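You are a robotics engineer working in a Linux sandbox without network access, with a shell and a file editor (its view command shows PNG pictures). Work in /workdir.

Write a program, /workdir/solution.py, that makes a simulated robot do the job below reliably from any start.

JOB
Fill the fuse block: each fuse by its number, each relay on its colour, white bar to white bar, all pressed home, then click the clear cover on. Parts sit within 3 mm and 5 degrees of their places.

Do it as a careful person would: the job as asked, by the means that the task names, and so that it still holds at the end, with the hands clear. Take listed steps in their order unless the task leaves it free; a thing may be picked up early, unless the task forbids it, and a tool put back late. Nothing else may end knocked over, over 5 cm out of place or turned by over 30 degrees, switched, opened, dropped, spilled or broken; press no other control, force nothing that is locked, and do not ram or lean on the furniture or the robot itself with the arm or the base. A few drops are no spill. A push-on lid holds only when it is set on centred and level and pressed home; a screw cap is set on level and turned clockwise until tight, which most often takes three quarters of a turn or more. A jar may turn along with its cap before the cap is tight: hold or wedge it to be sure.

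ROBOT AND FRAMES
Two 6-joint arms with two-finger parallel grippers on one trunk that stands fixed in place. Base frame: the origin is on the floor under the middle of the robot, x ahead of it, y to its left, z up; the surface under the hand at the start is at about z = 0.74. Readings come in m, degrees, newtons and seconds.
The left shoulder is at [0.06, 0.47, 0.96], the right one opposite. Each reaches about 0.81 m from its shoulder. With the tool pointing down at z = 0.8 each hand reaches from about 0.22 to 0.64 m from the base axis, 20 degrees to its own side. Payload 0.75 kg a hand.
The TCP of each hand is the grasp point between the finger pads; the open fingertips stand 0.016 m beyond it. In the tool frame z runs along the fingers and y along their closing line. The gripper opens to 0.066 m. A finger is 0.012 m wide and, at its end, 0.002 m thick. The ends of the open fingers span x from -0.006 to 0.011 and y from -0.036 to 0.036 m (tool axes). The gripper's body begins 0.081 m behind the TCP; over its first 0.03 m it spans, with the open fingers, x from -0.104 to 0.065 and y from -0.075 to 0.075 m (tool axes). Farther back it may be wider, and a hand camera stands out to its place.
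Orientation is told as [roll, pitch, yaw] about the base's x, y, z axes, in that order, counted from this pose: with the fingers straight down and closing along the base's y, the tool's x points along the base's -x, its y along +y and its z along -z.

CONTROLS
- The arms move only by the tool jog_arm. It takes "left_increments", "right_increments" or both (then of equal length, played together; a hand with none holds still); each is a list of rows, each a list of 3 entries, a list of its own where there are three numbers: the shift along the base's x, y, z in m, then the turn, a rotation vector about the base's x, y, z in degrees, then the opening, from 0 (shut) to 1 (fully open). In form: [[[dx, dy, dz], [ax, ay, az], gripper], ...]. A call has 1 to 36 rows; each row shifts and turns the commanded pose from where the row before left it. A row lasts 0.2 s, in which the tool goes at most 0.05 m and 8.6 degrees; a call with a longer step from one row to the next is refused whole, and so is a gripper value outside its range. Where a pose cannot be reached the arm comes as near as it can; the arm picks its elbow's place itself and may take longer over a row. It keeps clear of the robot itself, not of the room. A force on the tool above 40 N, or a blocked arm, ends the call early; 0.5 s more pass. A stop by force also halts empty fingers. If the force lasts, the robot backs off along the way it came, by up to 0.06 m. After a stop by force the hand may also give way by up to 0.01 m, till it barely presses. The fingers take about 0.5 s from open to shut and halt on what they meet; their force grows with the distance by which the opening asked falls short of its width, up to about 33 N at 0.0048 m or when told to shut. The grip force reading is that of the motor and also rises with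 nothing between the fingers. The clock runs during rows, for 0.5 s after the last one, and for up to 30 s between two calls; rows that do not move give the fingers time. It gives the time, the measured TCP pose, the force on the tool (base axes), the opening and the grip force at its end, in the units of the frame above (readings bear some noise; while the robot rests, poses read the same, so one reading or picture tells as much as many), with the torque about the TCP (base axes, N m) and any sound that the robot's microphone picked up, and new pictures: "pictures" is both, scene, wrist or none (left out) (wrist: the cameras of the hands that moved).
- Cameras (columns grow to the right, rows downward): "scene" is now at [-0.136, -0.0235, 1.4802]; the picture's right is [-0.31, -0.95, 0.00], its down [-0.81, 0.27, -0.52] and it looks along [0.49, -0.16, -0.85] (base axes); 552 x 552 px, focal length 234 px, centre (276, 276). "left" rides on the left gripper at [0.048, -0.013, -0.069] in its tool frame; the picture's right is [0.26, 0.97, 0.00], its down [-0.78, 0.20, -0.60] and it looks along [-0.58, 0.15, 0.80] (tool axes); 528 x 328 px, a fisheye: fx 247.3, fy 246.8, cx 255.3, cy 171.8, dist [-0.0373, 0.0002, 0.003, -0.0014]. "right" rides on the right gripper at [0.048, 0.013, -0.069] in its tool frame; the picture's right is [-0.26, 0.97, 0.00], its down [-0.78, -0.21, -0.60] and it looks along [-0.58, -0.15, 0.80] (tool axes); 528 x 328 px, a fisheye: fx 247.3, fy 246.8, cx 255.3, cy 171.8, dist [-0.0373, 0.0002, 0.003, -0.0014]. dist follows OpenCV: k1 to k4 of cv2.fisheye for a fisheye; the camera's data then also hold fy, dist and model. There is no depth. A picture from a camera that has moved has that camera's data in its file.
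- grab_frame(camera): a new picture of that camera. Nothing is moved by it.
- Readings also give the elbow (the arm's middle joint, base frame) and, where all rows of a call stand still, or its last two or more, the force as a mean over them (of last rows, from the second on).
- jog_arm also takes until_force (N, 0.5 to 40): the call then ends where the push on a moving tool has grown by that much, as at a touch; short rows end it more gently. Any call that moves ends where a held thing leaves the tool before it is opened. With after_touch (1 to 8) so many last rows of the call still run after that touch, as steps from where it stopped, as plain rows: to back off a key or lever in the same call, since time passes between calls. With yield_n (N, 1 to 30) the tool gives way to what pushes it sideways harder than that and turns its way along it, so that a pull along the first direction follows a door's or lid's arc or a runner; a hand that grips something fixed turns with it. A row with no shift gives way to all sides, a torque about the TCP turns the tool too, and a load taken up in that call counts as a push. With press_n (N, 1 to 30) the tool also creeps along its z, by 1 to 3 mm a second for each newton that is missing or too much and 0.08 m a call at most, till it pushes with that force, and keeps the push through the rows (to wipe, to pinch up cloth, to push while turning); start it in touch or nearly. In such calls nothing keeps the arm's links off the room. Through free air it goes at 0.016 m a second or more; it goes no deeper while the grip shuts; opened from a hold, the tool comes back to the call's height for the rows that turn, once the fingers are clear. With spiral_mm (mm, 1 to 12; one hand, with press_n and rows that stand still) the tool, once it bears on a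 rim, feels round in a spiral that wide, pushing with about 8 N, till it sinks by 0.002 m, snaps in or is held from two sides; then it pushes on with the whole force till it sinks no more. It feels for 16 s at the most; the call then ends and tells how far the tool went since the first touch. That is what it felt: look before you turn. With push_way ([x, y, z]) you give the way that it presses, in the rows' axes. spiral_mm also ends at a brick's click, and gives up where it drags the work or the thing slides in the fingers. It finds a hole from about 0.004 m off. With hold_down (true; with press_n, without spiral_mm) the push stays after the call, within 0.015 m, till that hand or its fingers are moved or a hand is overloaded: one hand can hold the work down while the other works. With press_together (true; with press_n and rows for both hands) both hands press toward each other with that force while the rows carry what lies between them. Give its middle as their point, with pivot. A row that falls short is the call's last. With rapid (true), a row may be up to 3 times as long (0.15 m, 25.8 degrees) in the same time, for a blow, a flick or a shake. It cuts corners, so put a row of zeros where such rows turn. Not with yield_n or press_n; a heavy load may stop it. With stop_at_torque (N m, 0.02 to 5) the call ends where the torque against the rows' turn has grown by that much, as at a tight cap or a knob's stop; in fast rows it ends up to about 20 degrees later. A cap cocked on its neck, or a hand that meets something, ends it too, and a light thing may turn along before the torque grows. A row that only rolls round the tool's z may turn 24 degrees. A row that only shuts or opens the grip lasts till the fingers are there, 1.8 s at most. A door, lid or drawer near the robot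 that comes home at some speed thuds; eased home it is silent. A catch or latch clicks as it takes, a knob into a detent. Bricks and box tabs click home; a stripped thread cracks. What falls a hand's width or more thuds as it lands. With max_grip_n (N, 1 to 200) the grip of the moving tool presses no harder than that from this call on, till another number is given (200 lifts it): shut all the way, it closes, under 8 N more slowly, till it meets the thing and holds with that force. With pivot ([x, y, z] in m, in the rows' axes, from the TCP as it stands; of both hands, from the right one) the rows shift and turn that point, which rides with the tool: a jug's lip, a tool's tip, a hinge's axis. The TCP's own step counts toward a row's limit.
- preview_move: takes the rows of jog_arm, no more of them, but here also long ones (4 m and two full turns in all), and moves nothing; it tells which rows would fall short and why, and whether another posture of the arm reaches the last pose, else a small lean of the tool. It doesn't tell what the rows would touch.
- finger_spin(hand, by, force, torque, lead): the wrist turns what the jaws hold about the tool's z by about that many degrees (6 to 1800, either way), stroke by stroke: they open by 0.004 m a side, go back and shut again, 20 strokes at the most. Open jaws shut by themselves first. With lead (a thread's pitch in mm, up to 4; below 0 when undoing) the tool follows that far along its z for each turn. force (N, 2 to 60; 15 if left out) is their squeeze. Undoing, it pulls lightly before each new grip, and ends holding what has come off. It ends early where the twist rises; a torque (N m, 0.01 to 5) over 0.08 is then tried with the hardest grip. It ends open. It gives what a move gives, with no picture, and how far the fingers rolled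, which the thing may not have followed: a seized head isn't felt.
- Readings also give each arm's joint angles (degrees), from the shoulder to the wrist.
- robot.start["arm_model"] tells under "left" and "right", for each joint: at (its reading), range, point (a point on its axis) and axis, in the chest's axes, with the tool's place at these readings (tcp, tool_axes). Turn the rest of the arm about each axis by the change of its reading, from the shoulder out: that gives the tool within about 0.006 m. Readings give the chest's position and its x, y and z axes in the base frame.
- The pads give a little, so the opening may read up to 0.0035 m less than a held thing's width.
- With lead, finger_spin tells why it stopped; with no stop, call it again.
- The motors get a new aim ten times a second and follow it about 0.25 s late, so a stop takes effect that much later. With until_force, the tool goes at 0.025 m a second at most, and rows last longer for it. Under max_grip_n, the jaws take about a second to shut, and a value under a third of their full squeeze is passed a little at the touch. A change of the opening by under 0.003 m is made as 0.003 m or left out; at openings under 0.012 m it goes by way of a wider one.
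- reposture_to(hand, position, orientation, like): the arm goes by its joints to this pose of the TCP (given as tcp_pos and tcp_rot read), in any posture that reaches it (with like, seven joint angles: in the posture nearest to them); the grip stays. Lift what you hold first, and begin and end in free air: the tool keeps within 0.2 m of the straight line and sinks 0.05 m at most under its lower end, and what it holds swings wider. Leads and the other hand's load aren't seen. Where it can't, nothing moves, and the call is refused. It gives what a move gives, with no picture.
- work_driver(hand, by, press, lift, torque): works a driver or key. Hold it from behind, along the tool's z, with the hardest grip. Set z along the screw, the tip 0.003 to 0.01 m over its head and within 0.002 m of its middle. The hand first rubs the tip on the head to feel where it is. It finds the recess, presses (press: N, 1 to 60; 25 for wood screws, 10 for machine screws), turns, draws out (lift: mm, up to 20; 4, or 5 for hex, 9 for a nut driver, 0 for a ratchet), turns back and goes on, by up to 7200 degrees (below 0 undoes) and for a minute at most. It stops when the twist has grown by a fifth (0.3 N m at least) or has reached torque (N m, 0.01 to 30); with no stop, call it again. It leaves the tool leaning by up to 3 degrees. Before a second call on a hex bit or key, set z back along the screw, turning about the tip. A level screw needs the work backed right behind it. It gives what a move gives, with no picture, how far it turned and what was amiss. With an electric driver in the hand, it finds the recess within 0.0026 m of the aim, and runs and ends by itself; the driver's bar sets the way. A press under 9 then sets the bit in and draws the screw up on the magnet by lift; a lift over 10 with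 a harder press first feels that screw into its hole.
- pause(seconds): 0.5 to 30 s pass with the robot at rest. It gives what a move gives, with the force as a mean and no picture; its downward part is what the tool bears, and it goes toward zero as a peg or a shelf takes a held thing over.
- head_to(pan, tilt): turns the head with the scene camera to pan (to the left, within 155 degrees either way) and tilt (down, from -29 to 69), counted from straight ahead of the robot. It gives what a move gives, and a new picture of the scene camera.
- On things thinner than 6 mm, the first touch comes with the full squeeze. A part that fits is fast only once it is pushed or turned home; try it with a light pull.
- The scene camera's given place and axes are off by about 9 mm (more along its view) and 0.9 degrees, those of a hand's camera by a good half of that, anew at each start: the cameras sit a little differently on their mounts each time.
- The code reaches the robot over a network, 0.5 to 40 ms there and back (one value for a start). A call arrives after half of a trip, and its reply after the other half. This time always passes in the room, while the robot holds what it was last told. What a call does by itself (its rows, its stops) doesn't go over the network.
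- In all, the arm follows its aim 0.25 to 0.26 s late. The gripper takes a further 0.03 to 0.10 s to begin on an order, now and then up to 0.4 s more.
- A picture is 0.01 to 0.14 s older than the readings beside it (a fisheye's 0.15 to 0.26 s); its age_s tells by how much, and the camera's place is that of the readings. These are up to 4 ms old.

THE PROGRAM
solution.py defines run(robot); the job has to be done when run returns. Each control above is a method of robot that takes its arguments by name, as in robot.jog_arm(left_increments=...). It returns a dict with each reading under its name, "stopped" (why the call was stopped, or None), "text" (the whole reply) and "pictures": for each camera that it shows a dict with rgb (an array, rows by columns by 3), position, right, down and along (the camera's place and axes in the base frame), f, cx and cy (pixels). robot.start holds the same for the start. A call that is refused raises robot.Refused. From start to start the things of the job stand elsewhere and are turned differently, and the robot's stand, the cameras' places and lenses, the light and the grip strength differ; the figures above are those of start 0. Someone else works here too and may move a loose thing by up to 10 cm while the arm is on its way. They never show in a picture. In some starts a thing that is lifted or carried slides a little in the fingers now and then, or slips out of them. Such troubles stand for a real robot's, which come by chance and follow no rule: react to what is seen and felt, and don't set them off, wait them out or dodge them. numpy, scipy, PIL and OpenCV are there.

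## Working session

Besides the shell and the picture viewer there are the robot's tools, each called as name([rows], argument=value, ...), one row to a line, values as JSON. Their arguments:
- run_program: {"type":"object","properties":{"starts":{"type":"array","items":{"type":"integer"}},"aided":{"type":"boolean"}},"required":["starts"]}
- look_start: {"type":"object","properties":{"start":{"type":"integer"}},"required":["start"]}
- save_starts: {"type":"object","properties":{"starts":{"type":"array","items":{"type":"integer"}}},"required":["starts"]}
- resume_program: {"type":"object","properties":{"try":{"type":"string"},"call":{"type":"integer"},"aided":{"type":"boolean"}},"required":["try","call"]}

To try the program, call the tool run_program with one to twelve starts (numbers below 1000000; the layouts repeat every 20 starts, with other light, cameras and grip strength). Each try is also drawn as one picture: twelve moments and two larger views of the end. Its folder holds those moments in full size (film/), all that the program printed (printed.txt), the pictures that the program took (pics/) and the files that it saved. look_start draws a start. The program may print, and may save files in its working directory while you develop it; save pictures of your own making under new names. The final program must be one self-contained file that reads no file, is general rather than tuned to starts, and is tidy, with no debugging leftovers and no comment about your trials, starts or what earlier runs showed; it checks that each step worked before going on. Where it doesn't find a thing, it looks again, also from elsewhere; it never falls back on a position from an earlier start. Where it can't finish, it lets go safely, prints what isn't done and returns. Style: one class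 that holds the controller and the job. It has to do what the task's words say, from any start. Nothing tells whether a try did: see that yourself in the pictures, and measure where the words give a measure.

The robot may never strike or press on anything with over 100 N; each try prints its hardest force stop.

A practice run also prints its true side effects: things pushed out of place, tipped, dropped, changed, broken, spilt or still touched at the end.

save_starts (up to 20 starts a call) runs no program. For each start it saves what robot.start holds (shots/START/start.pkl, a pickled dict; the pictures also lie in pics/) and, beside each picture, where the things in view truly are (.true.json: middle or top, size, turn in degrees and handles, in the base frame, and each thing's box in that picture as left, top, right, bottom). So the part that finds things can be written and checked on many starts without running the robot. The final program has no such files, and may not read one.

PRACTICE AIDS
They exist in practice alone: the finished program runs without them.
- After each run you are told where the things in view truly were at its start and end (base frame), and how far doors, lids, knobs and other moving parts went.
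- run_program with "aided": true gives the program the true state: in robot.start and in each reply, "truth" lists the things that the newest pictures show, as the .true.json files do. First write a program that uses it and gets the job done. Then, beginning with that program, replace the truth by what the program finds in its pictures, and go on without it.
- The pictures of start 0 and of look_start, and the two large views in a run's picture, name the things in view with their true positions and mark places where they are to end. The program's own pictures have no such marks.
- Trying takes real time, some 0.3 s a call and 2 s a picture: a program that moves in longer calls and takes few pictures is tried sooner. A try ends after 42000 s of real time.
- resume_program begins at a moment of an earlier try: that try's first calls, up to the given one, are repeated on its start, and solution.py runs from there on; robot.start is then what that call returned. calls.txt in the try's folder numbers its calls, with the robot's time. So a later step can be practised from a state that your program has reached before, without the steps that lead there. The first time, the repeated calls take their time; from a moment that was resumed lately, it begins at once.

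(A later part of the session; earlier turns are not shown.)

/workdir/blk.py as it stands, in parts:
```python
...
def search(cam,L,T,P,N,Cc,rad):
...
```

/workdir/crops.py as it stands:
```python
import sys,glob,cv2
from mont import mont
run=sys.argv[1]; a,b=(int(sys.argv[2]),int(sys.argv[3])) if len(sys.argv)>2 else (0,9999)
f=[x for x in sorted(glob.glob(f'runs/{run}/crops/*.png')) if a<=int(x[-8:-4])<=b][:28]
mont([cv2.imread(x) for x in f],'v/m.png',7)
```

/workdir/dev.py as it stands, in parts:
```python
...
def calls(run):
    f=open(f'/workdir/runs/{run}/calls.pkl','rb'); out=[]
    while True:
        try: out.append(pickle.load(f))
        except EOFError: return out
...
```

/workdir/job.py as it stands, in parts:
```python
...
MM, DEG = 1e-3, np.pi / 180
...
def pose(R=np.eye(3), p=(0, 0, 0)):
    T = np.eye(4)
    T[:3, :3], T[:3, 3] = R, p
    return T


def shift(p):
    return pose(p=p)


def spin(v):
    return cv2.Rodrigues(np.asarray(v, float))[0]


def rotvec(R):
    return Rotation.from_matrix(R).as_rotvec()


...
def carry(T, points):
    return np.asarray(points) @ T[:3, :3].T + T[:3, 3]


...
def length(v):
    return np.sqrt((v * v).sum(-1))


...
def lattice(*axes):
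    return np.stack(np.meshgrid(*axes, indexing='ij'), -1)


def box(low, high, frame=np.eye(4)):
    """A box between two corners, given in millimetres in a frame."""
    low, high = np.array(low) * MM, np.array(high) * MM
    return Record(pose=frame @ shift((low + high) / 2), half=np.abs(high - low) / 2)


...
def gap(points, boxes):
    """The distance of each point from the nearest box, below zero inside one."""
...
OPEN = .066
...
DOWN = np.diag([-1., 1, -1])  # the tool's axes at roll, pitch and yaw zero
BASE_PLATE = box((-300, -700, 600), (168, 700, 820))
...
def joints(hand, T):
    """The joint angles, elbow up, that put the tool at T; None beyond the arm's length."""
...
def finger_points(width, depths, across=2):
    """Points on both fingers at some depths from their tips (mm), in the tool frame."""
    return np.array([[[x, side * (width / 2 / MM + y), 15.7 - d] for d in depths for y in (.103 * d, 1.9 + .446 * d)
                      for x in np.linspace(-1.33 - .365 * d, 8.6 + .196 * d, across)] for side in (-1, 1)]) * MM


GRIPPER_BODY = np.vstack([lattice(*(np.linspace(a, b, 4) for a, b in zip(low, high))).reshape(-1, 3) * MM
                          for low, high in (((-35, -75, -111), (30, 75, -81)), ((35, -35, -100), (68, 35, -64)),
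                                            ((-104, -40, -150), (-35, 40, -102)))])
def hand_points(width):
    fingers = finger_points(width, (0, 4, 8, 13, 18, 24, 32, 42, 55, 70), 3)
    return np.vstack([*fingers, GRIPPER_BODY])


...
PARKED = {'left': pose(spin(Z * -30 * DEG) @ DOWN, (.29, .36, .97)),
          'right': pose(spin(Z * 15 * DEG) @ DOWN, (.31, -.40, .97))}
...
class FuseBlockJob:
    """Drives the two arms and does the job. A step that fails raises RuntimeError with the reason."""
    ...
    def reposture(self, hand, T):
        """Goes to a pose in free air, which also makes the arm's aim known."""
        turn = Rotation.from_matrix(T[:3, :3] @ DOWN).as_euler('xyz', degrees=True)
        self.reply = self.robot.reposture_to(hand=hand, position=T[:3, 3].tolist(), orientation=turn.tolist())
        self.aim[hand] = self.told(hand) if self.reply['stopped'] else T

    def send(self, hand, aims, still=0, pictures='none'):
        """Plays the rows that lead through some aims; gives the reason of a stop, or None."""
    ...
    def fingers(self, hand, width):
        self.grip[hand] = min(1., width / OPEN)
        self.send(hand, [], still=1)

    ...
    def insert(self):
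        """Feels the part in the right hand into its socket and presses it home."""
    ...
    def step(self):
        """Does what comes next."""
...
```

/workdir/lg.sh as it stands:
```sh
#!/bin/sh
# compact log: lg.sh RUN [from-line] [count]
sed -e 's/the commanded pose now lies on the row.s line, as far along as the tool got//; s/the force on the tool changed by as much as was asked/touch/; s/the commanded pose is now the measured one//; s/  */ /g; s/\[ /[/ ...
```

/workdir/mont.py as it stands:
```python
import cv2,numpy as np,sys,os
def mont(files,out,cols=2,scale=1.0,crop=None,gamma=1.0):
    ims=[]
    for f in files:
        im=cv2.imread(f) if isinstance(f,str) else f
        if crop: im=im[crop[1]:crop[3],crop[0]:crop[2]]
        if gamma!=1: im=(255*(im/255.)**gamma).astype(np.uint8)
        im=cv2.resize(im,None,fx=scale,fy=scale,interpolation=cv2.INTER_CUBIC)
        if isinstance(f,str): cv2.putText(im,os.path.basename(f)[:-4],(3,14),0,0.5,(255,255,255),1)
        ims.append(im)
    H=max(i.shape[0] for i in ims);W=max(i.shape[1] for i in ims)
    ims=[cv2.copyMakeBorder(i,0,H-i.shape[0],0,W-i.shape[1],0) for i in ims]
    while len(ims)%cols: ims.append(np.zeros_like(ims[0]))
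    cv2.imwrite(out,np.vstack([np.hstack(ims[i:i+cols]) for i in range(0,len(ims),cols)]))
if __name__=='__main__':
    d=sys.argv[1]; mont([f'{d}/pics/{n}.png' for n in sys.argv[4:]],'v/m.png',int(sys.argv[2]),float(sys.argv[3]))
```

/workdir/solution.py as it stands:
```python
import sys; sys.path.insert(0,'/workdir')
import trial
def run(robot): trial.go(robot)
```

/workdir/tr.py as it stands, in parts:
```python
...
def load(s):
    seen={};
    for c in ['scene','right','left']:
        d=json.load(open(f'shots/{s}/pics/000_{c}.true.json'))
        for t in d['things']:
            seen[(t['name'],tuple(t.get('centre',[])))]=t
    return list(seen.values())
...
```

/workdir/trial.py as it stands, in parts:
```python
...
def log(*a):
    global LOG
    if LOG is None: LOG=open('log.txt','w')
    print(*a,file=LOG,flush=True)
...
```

View /workdir/v/m.png

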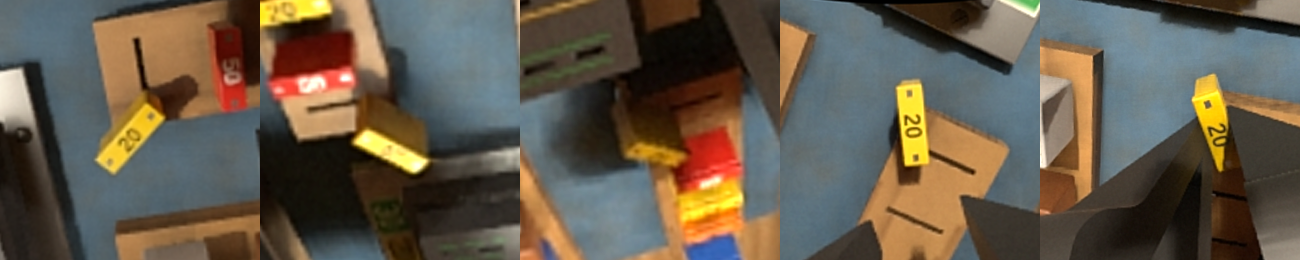

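```bash
cd /workdir && cat > oor.py <<'E'
from job import *
import sys,re
from dev import calls
np.set_printoptions(suppress=True,precision=0,linewidth=200)
for run in sys.argv[1:]:
    L=calls(run); log=open(f'runs/{run}/log.txt').read().split('\n'); step={}
    for l in log:
        m=re.match(r'(\w+) (\d+) t=',l)
        if m: step[int(m[2])]=m[1]
    for n,(name,kw,r) in enumerate(L):
        if 'out of reach' in r.get('text',''):
            h='left' if 'left hand out' in r['text'] else 'right'; T=pose(Rotation.from_euler('xyz',r[h+'_tcp_rot'],degrees=True).as_matrix()@DOWN,r[h+'_tcp_pos'])
            rows=kw[h+'_increments']; m=re.search(r'\(row (\d+): (.*?); short by (\S+) m and (\S+)',r['text'])
            P=carry(T,hand_points(r[h+'_grip_width'])); g=gap(P,[BASE_PLATE]); 
            print(run[-3:],n,step[max(k for k in step if k<n)],h[0],'row %s/%d'%(m[1],len(rows)),m[2][-12:],m[3],'p',T[:3,3]*1000,'z',T[:3,2]*100,'x',T[:3,0]*100,'w%.0f'%(r[h+'_grip_width']*1000),'gap %.0f'%(g.min()*1000),hand_points(r[h+'_grip_width'])[g.argmin()]*1000,'q',np.array(r[h+'_joint angles'])[[0,1,3,4,5,6]])
E
python3 oor.py 023_start101 023_start106; ./lg.sh 023_start101 $(($(grep -n 'drag' runs/023_start101/log.txt | head -1| cut -d: -f1))) 16 130; cat runs/017_start0/solution.py | head -5; grep -n -B3 -A8 preview runs/006_start1/solution.py | head -40
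```

```text
101 68 pick l row 1/1 robot's body 0.003 p [237. 168. 762.] z [  -1.    1. -100.] x [   4. -100.   -1.] w44 gap 13 [-27.  55. -54.] q [ 60.  25. 120.   0.  36. 152.]
101 562 pick l row 1/1 robot's body 0.005 p [236. 171. 760.] z [  -1.    3. -100.] x [   6. -100.   -3.] w44 gap 12 [-27.  55. -54.] q [ 60.  25. 120.  -0.  36. 153.]
101 579 pick l row 1/1 robot's body 0.003 p [236. 164. 761.] z [  -1.   -7. -100.] x [ -5. 100.  -7.] w44 gap 13 [ 22. -55. -54.] q [ 59.  24. 122.   5.  31. -32.]
101 585 inspect l row 18/19 robot's body 0.004 p [216. 191. 846.] z [  -1.    1. -100.] x [-29.  96.   1.] w66 gap 16 [  9. -35.  16.] q [ 61.   8. 124.  -0.  48. -12.]
101 598 pick l row 1/1 robot's body 0.004 p [237. 170. 761.] z [  -1.    2. -100.] x [   6. -100.   -2.] w44 gap 13 [-27.  55. -54.] q [ 60.  25. 120.  -0.  36. 153.]
101 619 pick l row 1/1 robot's body 0.005 p [236. 162. 760.] z [  -1.    1. -100.] x [ -4. 100.   1.] w44 gap 13 [ 22. -55. -54.] q [ 60.  26. 119.   0.  36. -28.]
101 634 pick l row 1/1 robot's body 0.005 p [236. 169. 760.] z [  -1.    1. -100.] x [   6. -100.   -1.] w44 gap 12 [-27.  55. -54.] q [ 60.  25. 120.   0.  36. 153.]
106 245 lay l row 1/1 robot's body 0.004 p [274. 199. 763.] z [ 17. -10. -98.] x [ 80. -56.  20.] w28 gap 22 [-104.   40. -102.] q [  54.   20.  130.  -14.   20. -148.]
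106 253 lay l row 1/1 robot's body 0.004 p [278. 200. 764.] z [ 18. -10. -98.] x [ 80. -56.  20.] w28 gap 22 [-104.   40. -102.] q [  54.   20.  130.  -15.   19. -147.]
106 261 lay l row 1/1 robot's body 0.005 p [275. 200. 763.] z [ 17. -10. -98.] x [ 80. -56.  20.] w28 gap 22 [-104.   40. -102.] q [  54.   21.  130.  -14.   19. -148.]
106 269 lay l row 1/1 robot's body 0.004 p [276. 201. 764.] z [ 17. -10. -98.] x [ 80. -56.  20.] w28 gap 22 [-104.   40. -102.] q [  54.   20.  130.  -15.   20. -148.]
106 277 lay l row 1/1 robot's body 0.009 p [277. 198. 764.] z [ 18. -11. -98.] x [ 80. -56.  21.] w28 gap 22 [-104.   40. -102.] q [  54.   20.  130.  -14.   19. -148.]
106 285 lay l row 1/1 robot's body 0.006 p [277. 200. 763.] z [ 18. -10. -98.] x [ 80. -56.  20.] w28 gap 21 [-104.   40. -102.] q [  54.   20.  130.  -15.   19. -147.]
106 293 lay l row 1/1 robot's body 0.005 p [276. 201. 764.] z [ 17.  -9. -98.] x [ 81. -56.  20.] w28 gap 23 [-104.   40. -102.] q [  54.   20.  130.  -14.   20. -148.]
106 301 lay l row 1/1 robot's body 0.009 p [278. 198. 764.] z [ 18. -11. -98.] x [ 80. -56.  21.] w28 gap 21 [-104.   40. -102.] q [  54.   20.  130.  -15.   19. -147.]
106 309 lay l row 1/1 robot's body 0.004 p [275. 201. 763.] z [ 17.  -9. -98.] x [ 81. -56.  20.] w28 gap 22 [-104.   40. -102.] q [  54.   20.  130.  -14.   20. -147.]
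106 317 lay l row 1/1 robot's body 0.004 p [276. 200. 765.] z [ 18. -10. -98.] x [ 80. -56.  20.] w28 gap 22 [-104.   40. -102.] q [  54.   20.  130.  -15.   19. -148.]
drag 40 t=99 green fuse left
 feed 47 n3 [-2.5 -0.1 -4.7] [-0.1 -0.3 0.]
 bear 48 8 [0.2 -0.1 5.3] [-0.1 0.3 0.] F [-4. 9. 25.] 
 bear 49 8 [-7. -0.7 5.2] [0.4 1. -0.6] F [-10. 12. 26.] 
 bear 50 8 [-12.6 -2.7 5.1] [0.6 1.3 -1.1] F [-13. 11. 26.] 
 bear 51 8 [-15.1 -5.6 5.1] [0.3 1.4 -1.4] F [-14. 9. 24.] 
 bear 52 8 [-16.7 -8.3 5.2] [0.1 1.4 -1.5] F [-13. 6. 24.] 
 bear 53 8 [-21.2 -8.9 5.3] [0.2 1.8 -2.] F [-16. 7. 23.] 
 bear 54 8 [-17.5 -8.6 5.1] [0. 1.6 -1.6] F [-12. 5. 21.] 
inspect 55 t=126 green fuse
 found green fuse [242. 163. 744.] lead 0.14 err [6.5 1.3 0.2] tilt 90/88
 plan green fuse [242. 163. 744.] lead 0.14 err [6.5 1.3 0.2] tilt 90/88 l direct c2.9 lean0 sz29+15 roll0 bite7
pick 61 t=141 green fuse
 refit 63 pick sc 0.68 [0.1 0. -0.4] [0.4 -0. 0.] err [6.6 1.7 0.1] tilt 90/88 was [6.5 1.3 0.2] t 90/88
 [68] left hand out of reach, approached as far as the arm can: row 1 (row 1: the arm would meet the robot's body; short by 0.003 
 take 68 [1.3 -0.5 -8.2] [-0.1 0.2 -0.1] w 43.9 F [-0.9 -1.3 4.5]
import sys,pickle; sys.path.insert(0,'/workdir')
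from core import *
from dev import *
def run(robot):
    s=Base(Spy(robot,True)); V=[]
7-      c.go('left',T_(rot([0,0,yaw]),[.3,.2,.9]))
8-      for z in(0.76,0.80,0.85):
9-        rows=[[[0,0,z-.9],[0,0,0],1]]+[[[-0.01,0,0],[0,0,0],1]]*20
10:        r=robot.preview_move(left_increments=rows); print(yaw,z,r['text'][:500] if yaw or z>.77 else r)
11-    c.go('left',T_(rot([0,30,0]),[.25,.2,.9]),pic=True)
12-    c.go('left',T_(rot([0,30,0]),[.25,.1,.9]),pic=True)
13-    c.go('left',T_(rot([0,50,0]),[.30,.1,.85]),pic=True)
14-    c.go('left',T_(rot([0,0,-150]),[.35,.15,.88]),pic=True)
```

```bash
cd /workdir && cat > exp_guard.py <<'E'
from job import *
import pickle,re
def go(robot):
    s=FuseBlockJob(robot); rng=np.random.default_rng(0); out=[]
    s.reposture('right',PARKED['right']); A=pose(spin(Z*-40*DEG)@DOWN,(.36,.2,.93)); s.reposture('left',A)
    for w in (1.,.4):
        s.aim['left']=A; s.fingers('left',w*OPEN); s.send('left',[],still=3)
        for k in range(170):
            a=rng.uniform(0,360)*DEG; R=spin(np.array([np.cos(a),np.sin(a),0])*rng.uniform(0,40)*DEG)@spin(Z*rng.uniform(-190,100)*DEG)@DOWN
            T=pose(R,(.36,rng.uniform(.08,.3),rng.choice([.76,.78,.82,.86])))
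            rows=[[(T[:3,3]-A[:3,3]).tolist(),(rotvec(R@A[:3,:3].T)/DEG).tolist(),w]]+[[[-.006,0,0],[0,0,0],w]]*35
            try: t=robot.preview_move(left_increments=rows)['text']
            except robot.Refused as e: t='refused '+str(e)
            out.append((T,w,t))
    pickle.dump(out,open('guard.pkl','wb')); print(out[0][2][:200])
E
cat > solution.py <<'E'
import sys; sys.path.insert(0,'/workdir')
import exp_guard
def run(robot): exp_guard.go(robot)
E
python3 crops.py 023_start114 0 1; grep -n "close_cover" runs/023_start114/log.txt | head -3;  ./lg.sh 023_start114 $(($(grep -n 'close_cover' runs/023_start114/log.txt | head -1| cut -d: -f1))) 50 120 | grep -v "^ found"
```

```text
401:close_cover 895 t=1460
414:close_cover 950 t=1570
427:close_cover 971 t=1626
close_cover 895 t=1460
 cover 903 sc 0.60 [0.8 -0.2 -0.9] [-0.1 0.1 0.] err [1.3 0.8 -1.] yaw -89.7/-90.0
 cover 903 sc 0.29 [-2.9 -0.5 1.2] [-0.3 0.1 -0.] err [1. 0.5 -10.9] yaw -89.8/-90.0
 cover 903 sc 0.28 [-1.3 2. -4.] [1.8 -0.1 -0.] err [141.9 19.5 15.8] yaw -89.8/-90.0
 cover 903 sc 0.37 [1.3 1.3 -1.5] [3.6 1.4 -0.2] err [141.8 5.2 32.4] yaw -89.9/-90.0
 cover 903 sc 0.31 [0.5 1.8 0.4] [-2. -0.2 -1.1] err [-101.3 18.7 52.3] yaw -88.9/-90.0
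 cover 905 sc 0.48 [-0.6 0.4 -0.3] [-0. -0.1 -0.5] err [1.7 1.4 -1.3] yaw -90.2/-90.0
 feed 911 n4 [0.3 0.8 0.3] [-0.2 0.2 -0.2]
 take 912 [0.3 0.4 0.2] [-0.1 0.2 -0.2] w 13.3 F [-4.9 -1.3 1.9]
 [913] stopped in row 10 (right hand): the held thing left the tool; 
!! 913 RuntimeError('the right arm did not get through: stopped in row 10 (right hand): the held thing left the tool; ')
!! 915 RuntimeError('the cover has slipped from the right hand')
survey 917 t=1497
close_cover 950 t=1570
 cover 959 sc 0.28 [0.2 0.8 0.1] [-0.1 -0.1 0.4] err [4.6 -2.1 -28.8] yaw 88.4/-90.0
 cover 959 sc 0.27 [-0.9 0.8 0.2] [0.4 -0.1 0.7] err [136.4 -177.4 -41.] yaw -89.2/-90.0
 cover 959 sc 0.28 [-0.4 2.9 -3.6] [-5.1 -0.3 -0.1] err [-1.1 -8.1 -12.5] yaw -90.1/-90.0
 cover 959 sc 0.28 [0. -0.8 -0.7] [-0.4 0.1 -0.1] err [-137.4 -126.6 4.5] yaw -90.0/-90.0
 cover 959 sc 0.35 [-1.3 1.7 -1.3] [0.3 0.6 -0.7] err [97.2 -8.9 21.7] yaw -88.7/-90.0
 cover 967 sc 0.42 [1. 1.3 0.2] [-0.1 -0.1 0.2] err [-20.8 280.6 -28.5] yaw -89.7/-90.0
 cover 967 sc 0.26 [0.2 -0.8 0.1] [-0. 0. 0.1] err [17.2 269.4 -40.6] yaw -89.8/-90.0
 cover 967 sc 0.25 [0.2 -0.6 1.1] [1.2 -0.2 0.3] err [2. 29.4 -7.8] yaw -89.7/-90.0
 cover 967 sc 0.33 [-0. -0.8 0.7] [-0.6 -0.4 0.8] err [-136.8 193.4 6.1] yaw -89.1/-90.0
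 cover 967 sc 0.36 [-0.6 -0.6 -0.6] [2.3 0.4 -0.1] err [140.4 -35.5 22.3] yaw -90.0/-90.0
 cover 969 sc 0.16 [1.7 0.1 -0.1] [0. -0. 0.6] err [-20.7 278.9 -28.6] yaw -89.1/-90.0
!! 969 RuntimeError('the cover is not where it was')
close_cover 971 t=1626
 cover 979 sc 0.31 [-0.3 0.6 -0.1] [-0.1 -0.1 0.9] err [8.7 -0.6 -29.] yaw 84.9/-90.0
 cover 979 sc 0.27 [-0.7 1.2 -0.1] [0.1 0. -0.3] err [166.5 -111.4 -41.3] yaw -84.3/-90.0
 cover 979 sc 0.35 [-1.9 0.3 3.2] [-0.7 0.3 0.3] err [5.1 3.6 -5.7] yaw 84.4/-90.0
 cover 979 sc 0.36 [1.3 -0.5 -1.7] [3.8 0.7 -0.2] err [130.1 -155.4 3.1] yaw -90.1/-90.0
 cover 979 sc 0.33 [-1.4 0.1 -3.1] [0.2 -0.2 -0.4] err [-2.5 6.9 20.] yaw -90.3/-90.0
 cover 987 sc 0.28 [-0.3 0.5 -0.1] [0. 0.2 -0.] err [0.8 2. -29.] yaw -90.0/-90.0
 cover 987 sc 0.30 [0.8 0.2 -0.1] [0. 0.1 -0.6] err [2.4 74.9 -41.] yaw -90.5/-90.0
 cover 987 sc 0.24 [-0.3 0.7 -1.2] [1. -0.8 0.1] err [1.2 27.7 -10.1] yaw -89.9/-90.0
 cover 987 sc 0.40 [-0.1 0. -0.6] [-3.5 -0.8 0.3] err [-136.6 -72.7 4.6] yaw -89.7/-90.0
 cover 987 sc 0.30 [0.2 0.2 -2.] [0.8 0.2 -0.3] err [0.8 -12.6 21.1] yaw -90.2/-90.0
 cover 995 sc 0.32 [-0.5 0.5 -0.1] [-0.1 0. 0.2] err [188. -175.7 -29.4] yaw -89.7/-90.0
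 cover 995 sc 0.23 [0.6 -0.5 -0.1] [0.1 -0. -0.8] err [191. -184.8 -41.3] yaw -90.7/-90.0
 cover 995 sc 0.30 [1.9 0.3 4.4] [0.2 1.9 0.5] err [-0.1 0.2 -4.5] yaw -81.5/-90.0
 cover 995 sc 0.27 [0.7 0.5 0.7] [-0.8 -0.2 -0.6] err [165.8 -157. 5.5] yaw -88.5/-90.0
 cover 995 sc 0.27 [-0.5 0.2 -1.9] [-0.2 0. -0.7] err [13.4 0. 21.1] yaw -80.6/-90.0
!! 995 RuntimeError('the cover is not found')
close_cover 997 t=1696
 cover 1005 sc 0.28 [0.9 0.2 0.2] [-0. -0.1 0.1] err [7.2 -1.5 -28.7] yaw 86.1/-90.0
 cover 1005 sc 0.26 [0.3 -0.9 0.1] [-0.1 -0.1 -0.3] err [0.4 1.3 -40.8] yaw -90.2/-90.0
 cover 1005 sc 0.36 [-1.5 -0.5 0.4] [-0.7 -1.3 0.3] err [3.9 4.4 -8.5] yaw 88.4/-90.0
 cover 1005 sc 0.39 [-1.9 1.7 -4.4] [0.4 0.2 0.] err [43.1 5.6 0.7] yaw -89.9/-90.0
 cover 1005 sc 0.28 [0.3 -1.3 0.2] [1.1 0.8 0.5] err [98.5 -12.5 23.2] yaw -89.4/-90.0
 cover 1013 sc 0.31 [0.5 0.5 -0.3] [-0. -0. 0.3] err [2.7 3.1 -29.2] yaw -89.6/-90.0Traceback (most recent call last):
  File "/workdir/crops.py", line 5, in <module>
    mont([cv2.imread(x) for x in f],'v/m.png',7)
    ~~~~^^^^^^^^^^^^^^^^^^^^^^^^^^^^^^^^^^^^^^^^
  File "/workdir/mont.py", line 11, in mont
    H=max(i.shape[0] for i in ims);W=max(i.shape[1] for i in ims)
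ValueError: max() iterable argument is empty
```

run_program(starts=[1])

```text
start 1: the program ran to its end; ended at 14 s after 346 calls; force stops 0; side effects: none; picture: runs/024_start1/film.png
truly, at the start (base frame, m): fuse block middle [0.285, -0.193, 0.769], turned -89.0 degrees; blue cube relay middle [0.323, 0.065, 0.772], turned -89.0 degrees; grey cube relay middle [0.325, -0.035, 0.772], turned -89.0 degrees; green cube relay middle [0.348, 0.177, 0.759], turned 120.0 degrees; brown cube relay middle [0.324, 0.015, 0.772], turned -179.0 degrees; thirty amp fuse middle [0.209, 0.175, 0.744], turned 93.0 degrees; twenty amp fuse middle [0.23, 0.025, 0.771], turned -89.0 degrees; fifty amp fuse middle [0.23, -0.006, 0.771], turned -89.0 degrees; sixty amp fuse middle [0.348, 0.265, 0.744], turned 17.0 degrees; twenty amp fuse middle [0.231, -0.037, 0.771], turned -89.0 degrees; forty amp fuse middle [0.23, 0.056, 0.771], turned -89.0 degrees; clear fuse cover middle [0.285, -0.43, 0.784], turned -89.0 degrees; multimeter knob middle [0.491, -0.3, 0.776], turned to 0.0 degrees (shut 0.0, open 120.0); sponge middle [0.465, 0.04, 0.756]; lithium cell middle [0.452, -0.2, 0.749], turned -78.0 degrees; multimeter middle [0.505, -0.305, 0.754], turned -90.0 degrees
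truly, at the end (base frame, m): fuse block middle [0.285, -0.193, 0.769], turned -89.0 degrees; blue cube relay middle [0.323, 0.065, 0.772], turned -89.0 degrees; grey cube relay middle [0.325, -0.035, 0.772], turned -89.0 degrees; green cube relay middle [0.348, 0.177, 0.759], turned 120.0 degrees; brown cube relay middle [0.324, 0.015, 0.772], turned -179.0 degrees; thirty amp fuse middle [0.209, 0.175, 0.744], turned 93.0 degrees; twenty amp fuse middle [0.23, 0.025, 0.771], turned -89.0 degrees; fifty amp fuse middle [0.23, -0.006, 0.771], turned -89.0 degrees; sixty amp fuse middle [0.348, 0.265, 0.744], turned 17.0 degrees; twenty amp fuse middle [0.231, -0.037, 0.771], turned -89.0 degrees; forty amp fuse middle [0.23, 0.056, 0.771], turned -89.0 degrees; clear fuse cover middle [0.285, -0.43, 0.784], turned -89.0 degrees; sponge middle [0.465, 0.04, 0.756]; red test probe middle [0.45, -0.41, 0.745], turned -90.0 degrees; old heat sink middle [0.559, 0.225, 0.752], turned -105.0 degrees; scrap basin middle [0.595, 0.21, 0.791], turned -90.0 degrees
truly, parts that move: multimeter knob turns from 0 (shut) to 120 (open) degrees: 0 at the start, 0 to 0 on the way, 0 at the end
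left hand would fall short: row 26, 27, 28, 29, 30, 31, 32, 33, 34, 35, 36 (row 26: the arm would meet the robot's body; short by 0.003 m and 0.0 degrees; no clear posture reaches the last pose from h
```

```bash
cd /workdir && cat > t_guard.py <<'E'
from job import *
import pickle,re,collections
from scipy.optimize import least_squares
np.set_printoptions(suppress=True,precision=1,linewidth=200)
D=[];why=collections.Counter()
for T,w,t in pickle.load(open('runs/024_start1/guard.pkl','rb')):
    m=re.search(r'\(row (\d+): (.*?); short by (\S+) m and (\S+)',t)
    why[m[2][:25] if m else t[:30]]+=1
    if m and 'body' in m[2] and int(m[1])>1:
        L=shift(X*(-.006*(int(m[1])-1)+min(.006,float(m[3]))))@T
        if joints('left',L) is not None: D.append((L,w))
print(why,len(D))
b=len(GRIPPER_BODY); R=[]
for L,w in D:
    P=hand_points(w*OPEN); g=gap(carry(L,P),[BASE_PLATE]); R.append((w,g[:-b].min()*1000,g[-b:].min()*1000,*L[:3,3]*1000,*P[g.argmin()]*1000,*(L[:3,:3].T@-X*100)))
R=np.array(R); m=np.minimum(R[:,1],R[:,2]); fing=R[:,1]<R[:,2]
for w in (1,.4): print(w,'fing',np.percentile(m[fing&(R[:,0]==w)],[0,10,50,90,100]),'body',np.percentile(m[~fing&(R[:,0]==w)],[0,10,50,90,100]))
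print(R[np.argsort(-m)][:14])
pickle.dump(D,open('v/guard.pkl','wb'))
E
python3 t_guard.py
```

```text
Counter({'the arm would meet the ro': 258, 'every row is in reach': 68, 'joint 6 at its end (1 is ': 9, "the arm can't take that p": 4, 'joint 2 at its end (1 is ': 1}) 258
1 fing [ 3.4  8.5 13.5 17.9 20.2] body [-10.   -2.7   6.9  13.6  23.2]
0.4 fing [ 0.7  6.7 12.3 16.8 19. ] body [-7.3 -2.6  5.3 15.5 23. ]
[[   1.    43.    23.2  275.   227.4  760.  -104.   -13.3 -102.   -84.6  -51.6  -13.2]
 [   0.4   25.7   23.   246.    98.3  760.   -35.   -75.   -81.   -58.   -81.5    1.9]
 [   0.4   89.8   20.7  300.   132.2  760.  -104.   -40.  -102.   -97.4  -11.3  -19.8]
 [   1.    20.2   63.   185.   244.5  860.    -1.3  -34.9   15.7  -71.8  -41.8  -55.6]
 [   0.4   24.9   20.1  246.   178.5  760.   -35.   -75.   -81.   -64.1  -76.7   -0.6]
 [   0.4   28.    20.   239.   276.7  780.   -35.   -75.   -81.    31.4  -94.7    6.8]
 [   1.    19.3   29.4  232.   194.4  820.    19.4   59.4  -39.3   86.7   33.1  -37.3]
 [   0.4   60.2   19.2  264.    90.7  760.  -104.    13.3 -102.   -93.6  -34.2    8.7]
 [   1.    19.1   36.5  208.   231.5  820.    19.4  -59.4  -39.3   99.8   -1.    -5.5]
 [   0.4   19.    28.8  216.    87.   820.    19.4  -39.6  -39.3   93.5  -17.8  -30.8]
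 [   0.4   18.9   48.9  226.   293.4  820.   -16.7  -33.8  -26.3  -59.7  -71.4  -36.6]
 [   1.    18.5   97.1  161.   284.8  860.     8.6   33.    15.7   44.9  -81.5   36.6]
 [   1.    18.5   59.3  208.   147.9  860.     8.6   34.9   15.7   81.    58.5    4.4]
 [   1.    18.3   96.6  160.   183.9  860.     8.6   33.    15.7   67.6  -69.8   23.8]]
```

```bash
cd /workdir && cat > t_guard2.py <<'E'
from job import *
import pickle
from scipy.optimize import least_squares
np.set_printoptions(suppress=True,precision=1,linewidth=200)
D=pickle.load(open('v/guard.pkl','rb'))
def g2(P,fx,tz):
    o=np.c_[P[:,0]-fx,P[:,2]-tz]; return (length(np.maximum(o,0))+np.minimum(o.max(1),0)).min()
def pts(w,v):
    F=np.vstack(finger_points(w*OPEN,np.arange(0,v[0]/MM,3.),3)); return F
data=[(carry(L,np.vstack(finger_points(w*OPEN,np.arange(0,76,3.),3))),carry(L,GRIPPER_BODY),L,w) for L,w in D]
fing=[d for d in data if g2(d[1],.168,.82)>.03]
r=least_squares(lambda v:[g2(d[0],v[0],v[1])-v[2] for d in fing],[.168,.82,.01],loss='soft_l1',f_scale=.002); print(len(fing),r.x*1000,np.percentile(r.fun*1000,[0,5,25,50,75,95,100]))
# the other cases: sides of the body, as a cloud of spheres
fx,tz,c=r.x; rest=[d for d in data if g2(d[0],fx,tz)-c>.006]; print(len(rest))
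def body(v): return np.array([[x,s*y,z] for x,y,z in v.reshape(-1,3) for s in(-1,1)])
v0=np.array([[-35,75,-81],[30,75,-81],[68,35,-64],[68,35,-100],[-104,40,-102],[-104,40,-150]]).ravel()*MM
def dense(v):
    B=body(v); t=np.linspace(0,1,6)[:,None,None]; pairs=[(0,1),(2,3),(0,2),(1,3),(4,5),(6,7),(4,6),(5,7),(8,9),(10,11),(8,10),(9,11),(0,8),(1,9),(2,4),(3,5)]
    a,b=B[[p[0] for p in pairs]],B[[p[1] for p in pairs]]; return (a+(b-a)*t).reshape(-1,3)
def res(v): P=dense(v); return np.r_[[min(g2(carry(d[2],P),fx,tz),g2(d[0],fx,tz))-c for d in data],(v-v0)*.03]
q=least_squares(res,v0,loss='soft_l1',f_scale=.002); print(q.x.reshape(-1,3)*1000,np.percentile(q.fun[:-18]*1000,[0,5,25,50,75,95,100]))
E
python3 t_guard2.py
```

```text
117 [187.8 847.1 -10.7] [-8.5 -3.7 -0.7  0.   0.9  2.1  5.1]
64
[[ -14.2   77.1  -92.5]
 [  17.8   75.8  -77.3]
 [  61.8   16.4  -82.9]
 [  15.9   25.1 -111.6]
 [-115.7   20.5 -108.5]
 [ -87.4  -20.3 -191.7]] [-8.9 -6.6 -1.9 -0.3  0.9  5.1 12.6]
```

```bash
cd /workdir && cat > t_guard3.py <<'E'
from job import *
import pickle
np.set_printoptions(suppress=True,precision=1,linewidth=200)
D=pickle.load(open('v/guard.pkl','rb')); G=[box((-300,-700,600),(177,700,836))]
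def B(rows): return np.vstack([lattice(*(np.linspace(a, b, 4) for a, b in zip(low, high))).reshape(-1, 3) * MM for low,high in rows])
for body in (GRIPPER_BODY,B((((-30,-77,-111),(25,77,-79)),((25,-28,-105),(66,28,-70)),((-114,-30,-165),(-30,30,-104))))):
  for depths in ((0, 4, 8, 13, 18, 24, 32, 42, 55, 70),(0, 4, 8, 13, 18, 24, 32, 40, 48, 56, 64, 72)):
    R=np.array([(gap(carry(L,np.vstack(finger_points(w*OPEN,depths,3))),G).min(),gap(carry(L,body),G).min()) for L,w in D])*1000
    m=R.min(1); f=R[:,0]<R[:,1]; print(f.sum(),np.percentile(m[f],[0,10,50,90,97,100]),np.percentile(m[~f],[0,10,50,90,97,100]))
E
python3 t_guard3.py;  ./lg.sh 023_start106 $(($(grep -n 'pick' runs/023_start106/log.txt | head -1| cut -d: -f1)-1)) 12 150
```

```text
160 [-8.3 -3.3  0.4  2.7  4.3  7.2] [-26.  -14.4  -6.6   0.5   4.2   7.2]
161 [-8.3 -3.5  0.1  2.1  3.2  6.6] [-26.  -14.4  -6.7   0.6   4.2   7.2]
165 [-8.3 -3.3  0.4  2.8  4.1  7.2] [-19.5 -11.4  -5.6   0.8   3.6   6.9]
169 [-8.3 -3.5  0.2  2.2  3.4  6.6] [-19.5 -11.6  -5.6  -0.2   3.2   6.9]
 plan green fuse [246. 147. 751.] lead 0.24 err [-1.6 -1.8 -0.6] tilt 86/88 l LAY c14.2 lean34 sz29+5 roll0 bite8
pick 59 t=138 green fuse
 refit 61 pick sc 0.85 [0.1 -0.2 -0.5] [-0.7 -0.4 0.1] err [-2.2 -2.1 -0.5] tilt 86/88 was [-1.6 -1.8 -0.6] t 86/88
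 feed 68 n4 [1. 1.6 -2.1] [-0. 0.4 0.2]
 take 69 [-0.1 1.6 -1.7] [-0. 0.2 0.1] w 27.9 F [-5.8 12.5 12.4]
 refit 71 hold sc 0.67 [0.2 0.4 1.5] [0.3 -1. 0.] err [-2.2 -1.7 -0.2] tilt 85/88 was [-3.7 -1.9 0.2] t 86/88
lay 71 t=154 left
 refit 73 hold sc 0.79 [0.5 0.1 0.1] [0.1 -0.1 0.] err [-2.5 -0.5 -0.8] tilt 90/93 was [-2.6 -0.4 -0.2] t 90/93
 feed 78 n2 [-0.6 -0.2 -1.8] [-0.1 -0.4 -0.1]
inspect 80 t=166 green fuse
 found green fuse [307. 278. 744.] lead 0.36 err [-2.3 -1.1 0.4] tilt 90/88
 plan green fuse [307. 278. 744.] lead 0.36 err [-2.3 -1.1 0.4] tilt 90/88 l direct c2.9 lean0 sz29+15 roll0 bite7
```

```bash
cd /workdir && python3 - <<'E'
from job import *
import trial,pickle,glob
from mont import mont
V=pickle.load(open('runs/023_start114/covers/0967.pkl','rb'))[0]
from dev import calls
mont([v.rgb[...,::-1].copy() for v in V[:4]],'v/m.png',2,1.25)
F=sorted(glob.glob('runs/023_start114/finds/*'))[-1]; print(F,[t for t in pickle.load(open(F,'rb'))[3] if 'cover' in t['name']])
L=calls('023_start114'); print(L[913][2]['text'][-700:], np.cumsum([x[0] for x in L[913][1]['right_increments']],0).round(3)[:12].tolist())
E
```

```text
runs/023_start114/finds/0950.pkl [{'name': 'clear fuse cover', 'centre': [0.36, -0.218, 0.813], 'size': [0.187, 0.091, 0.064], 'yaw': -90.0, 'tilt': 19, 'foot_top_z': [0.752, 0.873], 'handles': [[0.36, -0.226, 0.835]]}]
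.1
left_joint angles: [25.6, -17.0, 0.0, 125.1, -0.7, 71.9, -8.4]
left_elbow: [0.032, 0.4832, 1.2639]
right_tcp_pos: [0.3549, -0.1378, 0.9041]
right_tcp_rot: [1.6, -0.5, 86.7]
right_contact_force: [-1.8, -1.4, -0.7]
right_moment: [0.07, -0.06, 0.0]
right_grip_width: 0.0
right_gripper_force: 25.9
right_joint angles: [47.7, 22.1, 0.0, 89.8, 1.6, 68.8, -39.6]
right_elbow: [0.1729, -0.3459, 1.2161]
right joints allow a turn about the tool's z of: [210.0, -130.0]
chest position: [-0.0, 0.0001, 0.9599]
chest axes: [[1.0, 0.0, 0.0], [0.0, 1.0, 0.0], [0.0, 0.0, 1.0]]
head pan, tilt: [-15.0, 55.0]
stopped in row 10 (right hand): the held thing left the tool; the commanded pose is now the measured one [[-0.0, 0.001, 0.046], [-0.0, 0.002, 0.092], [0.012, 0.033, 0.093], [0.02, 0.065, 0.094], [0.026, 0.099, 0.096], [0.026, 0.133, 0.088], [0.024, 0.168, 0.089], [0.017, 0.204, 0.089], [0.006, 0.24, 0.089], [0.006, 0.24, 0.089], [0.006, 0.24, 0.084], [0.006, 0.24, 0.079]]
```

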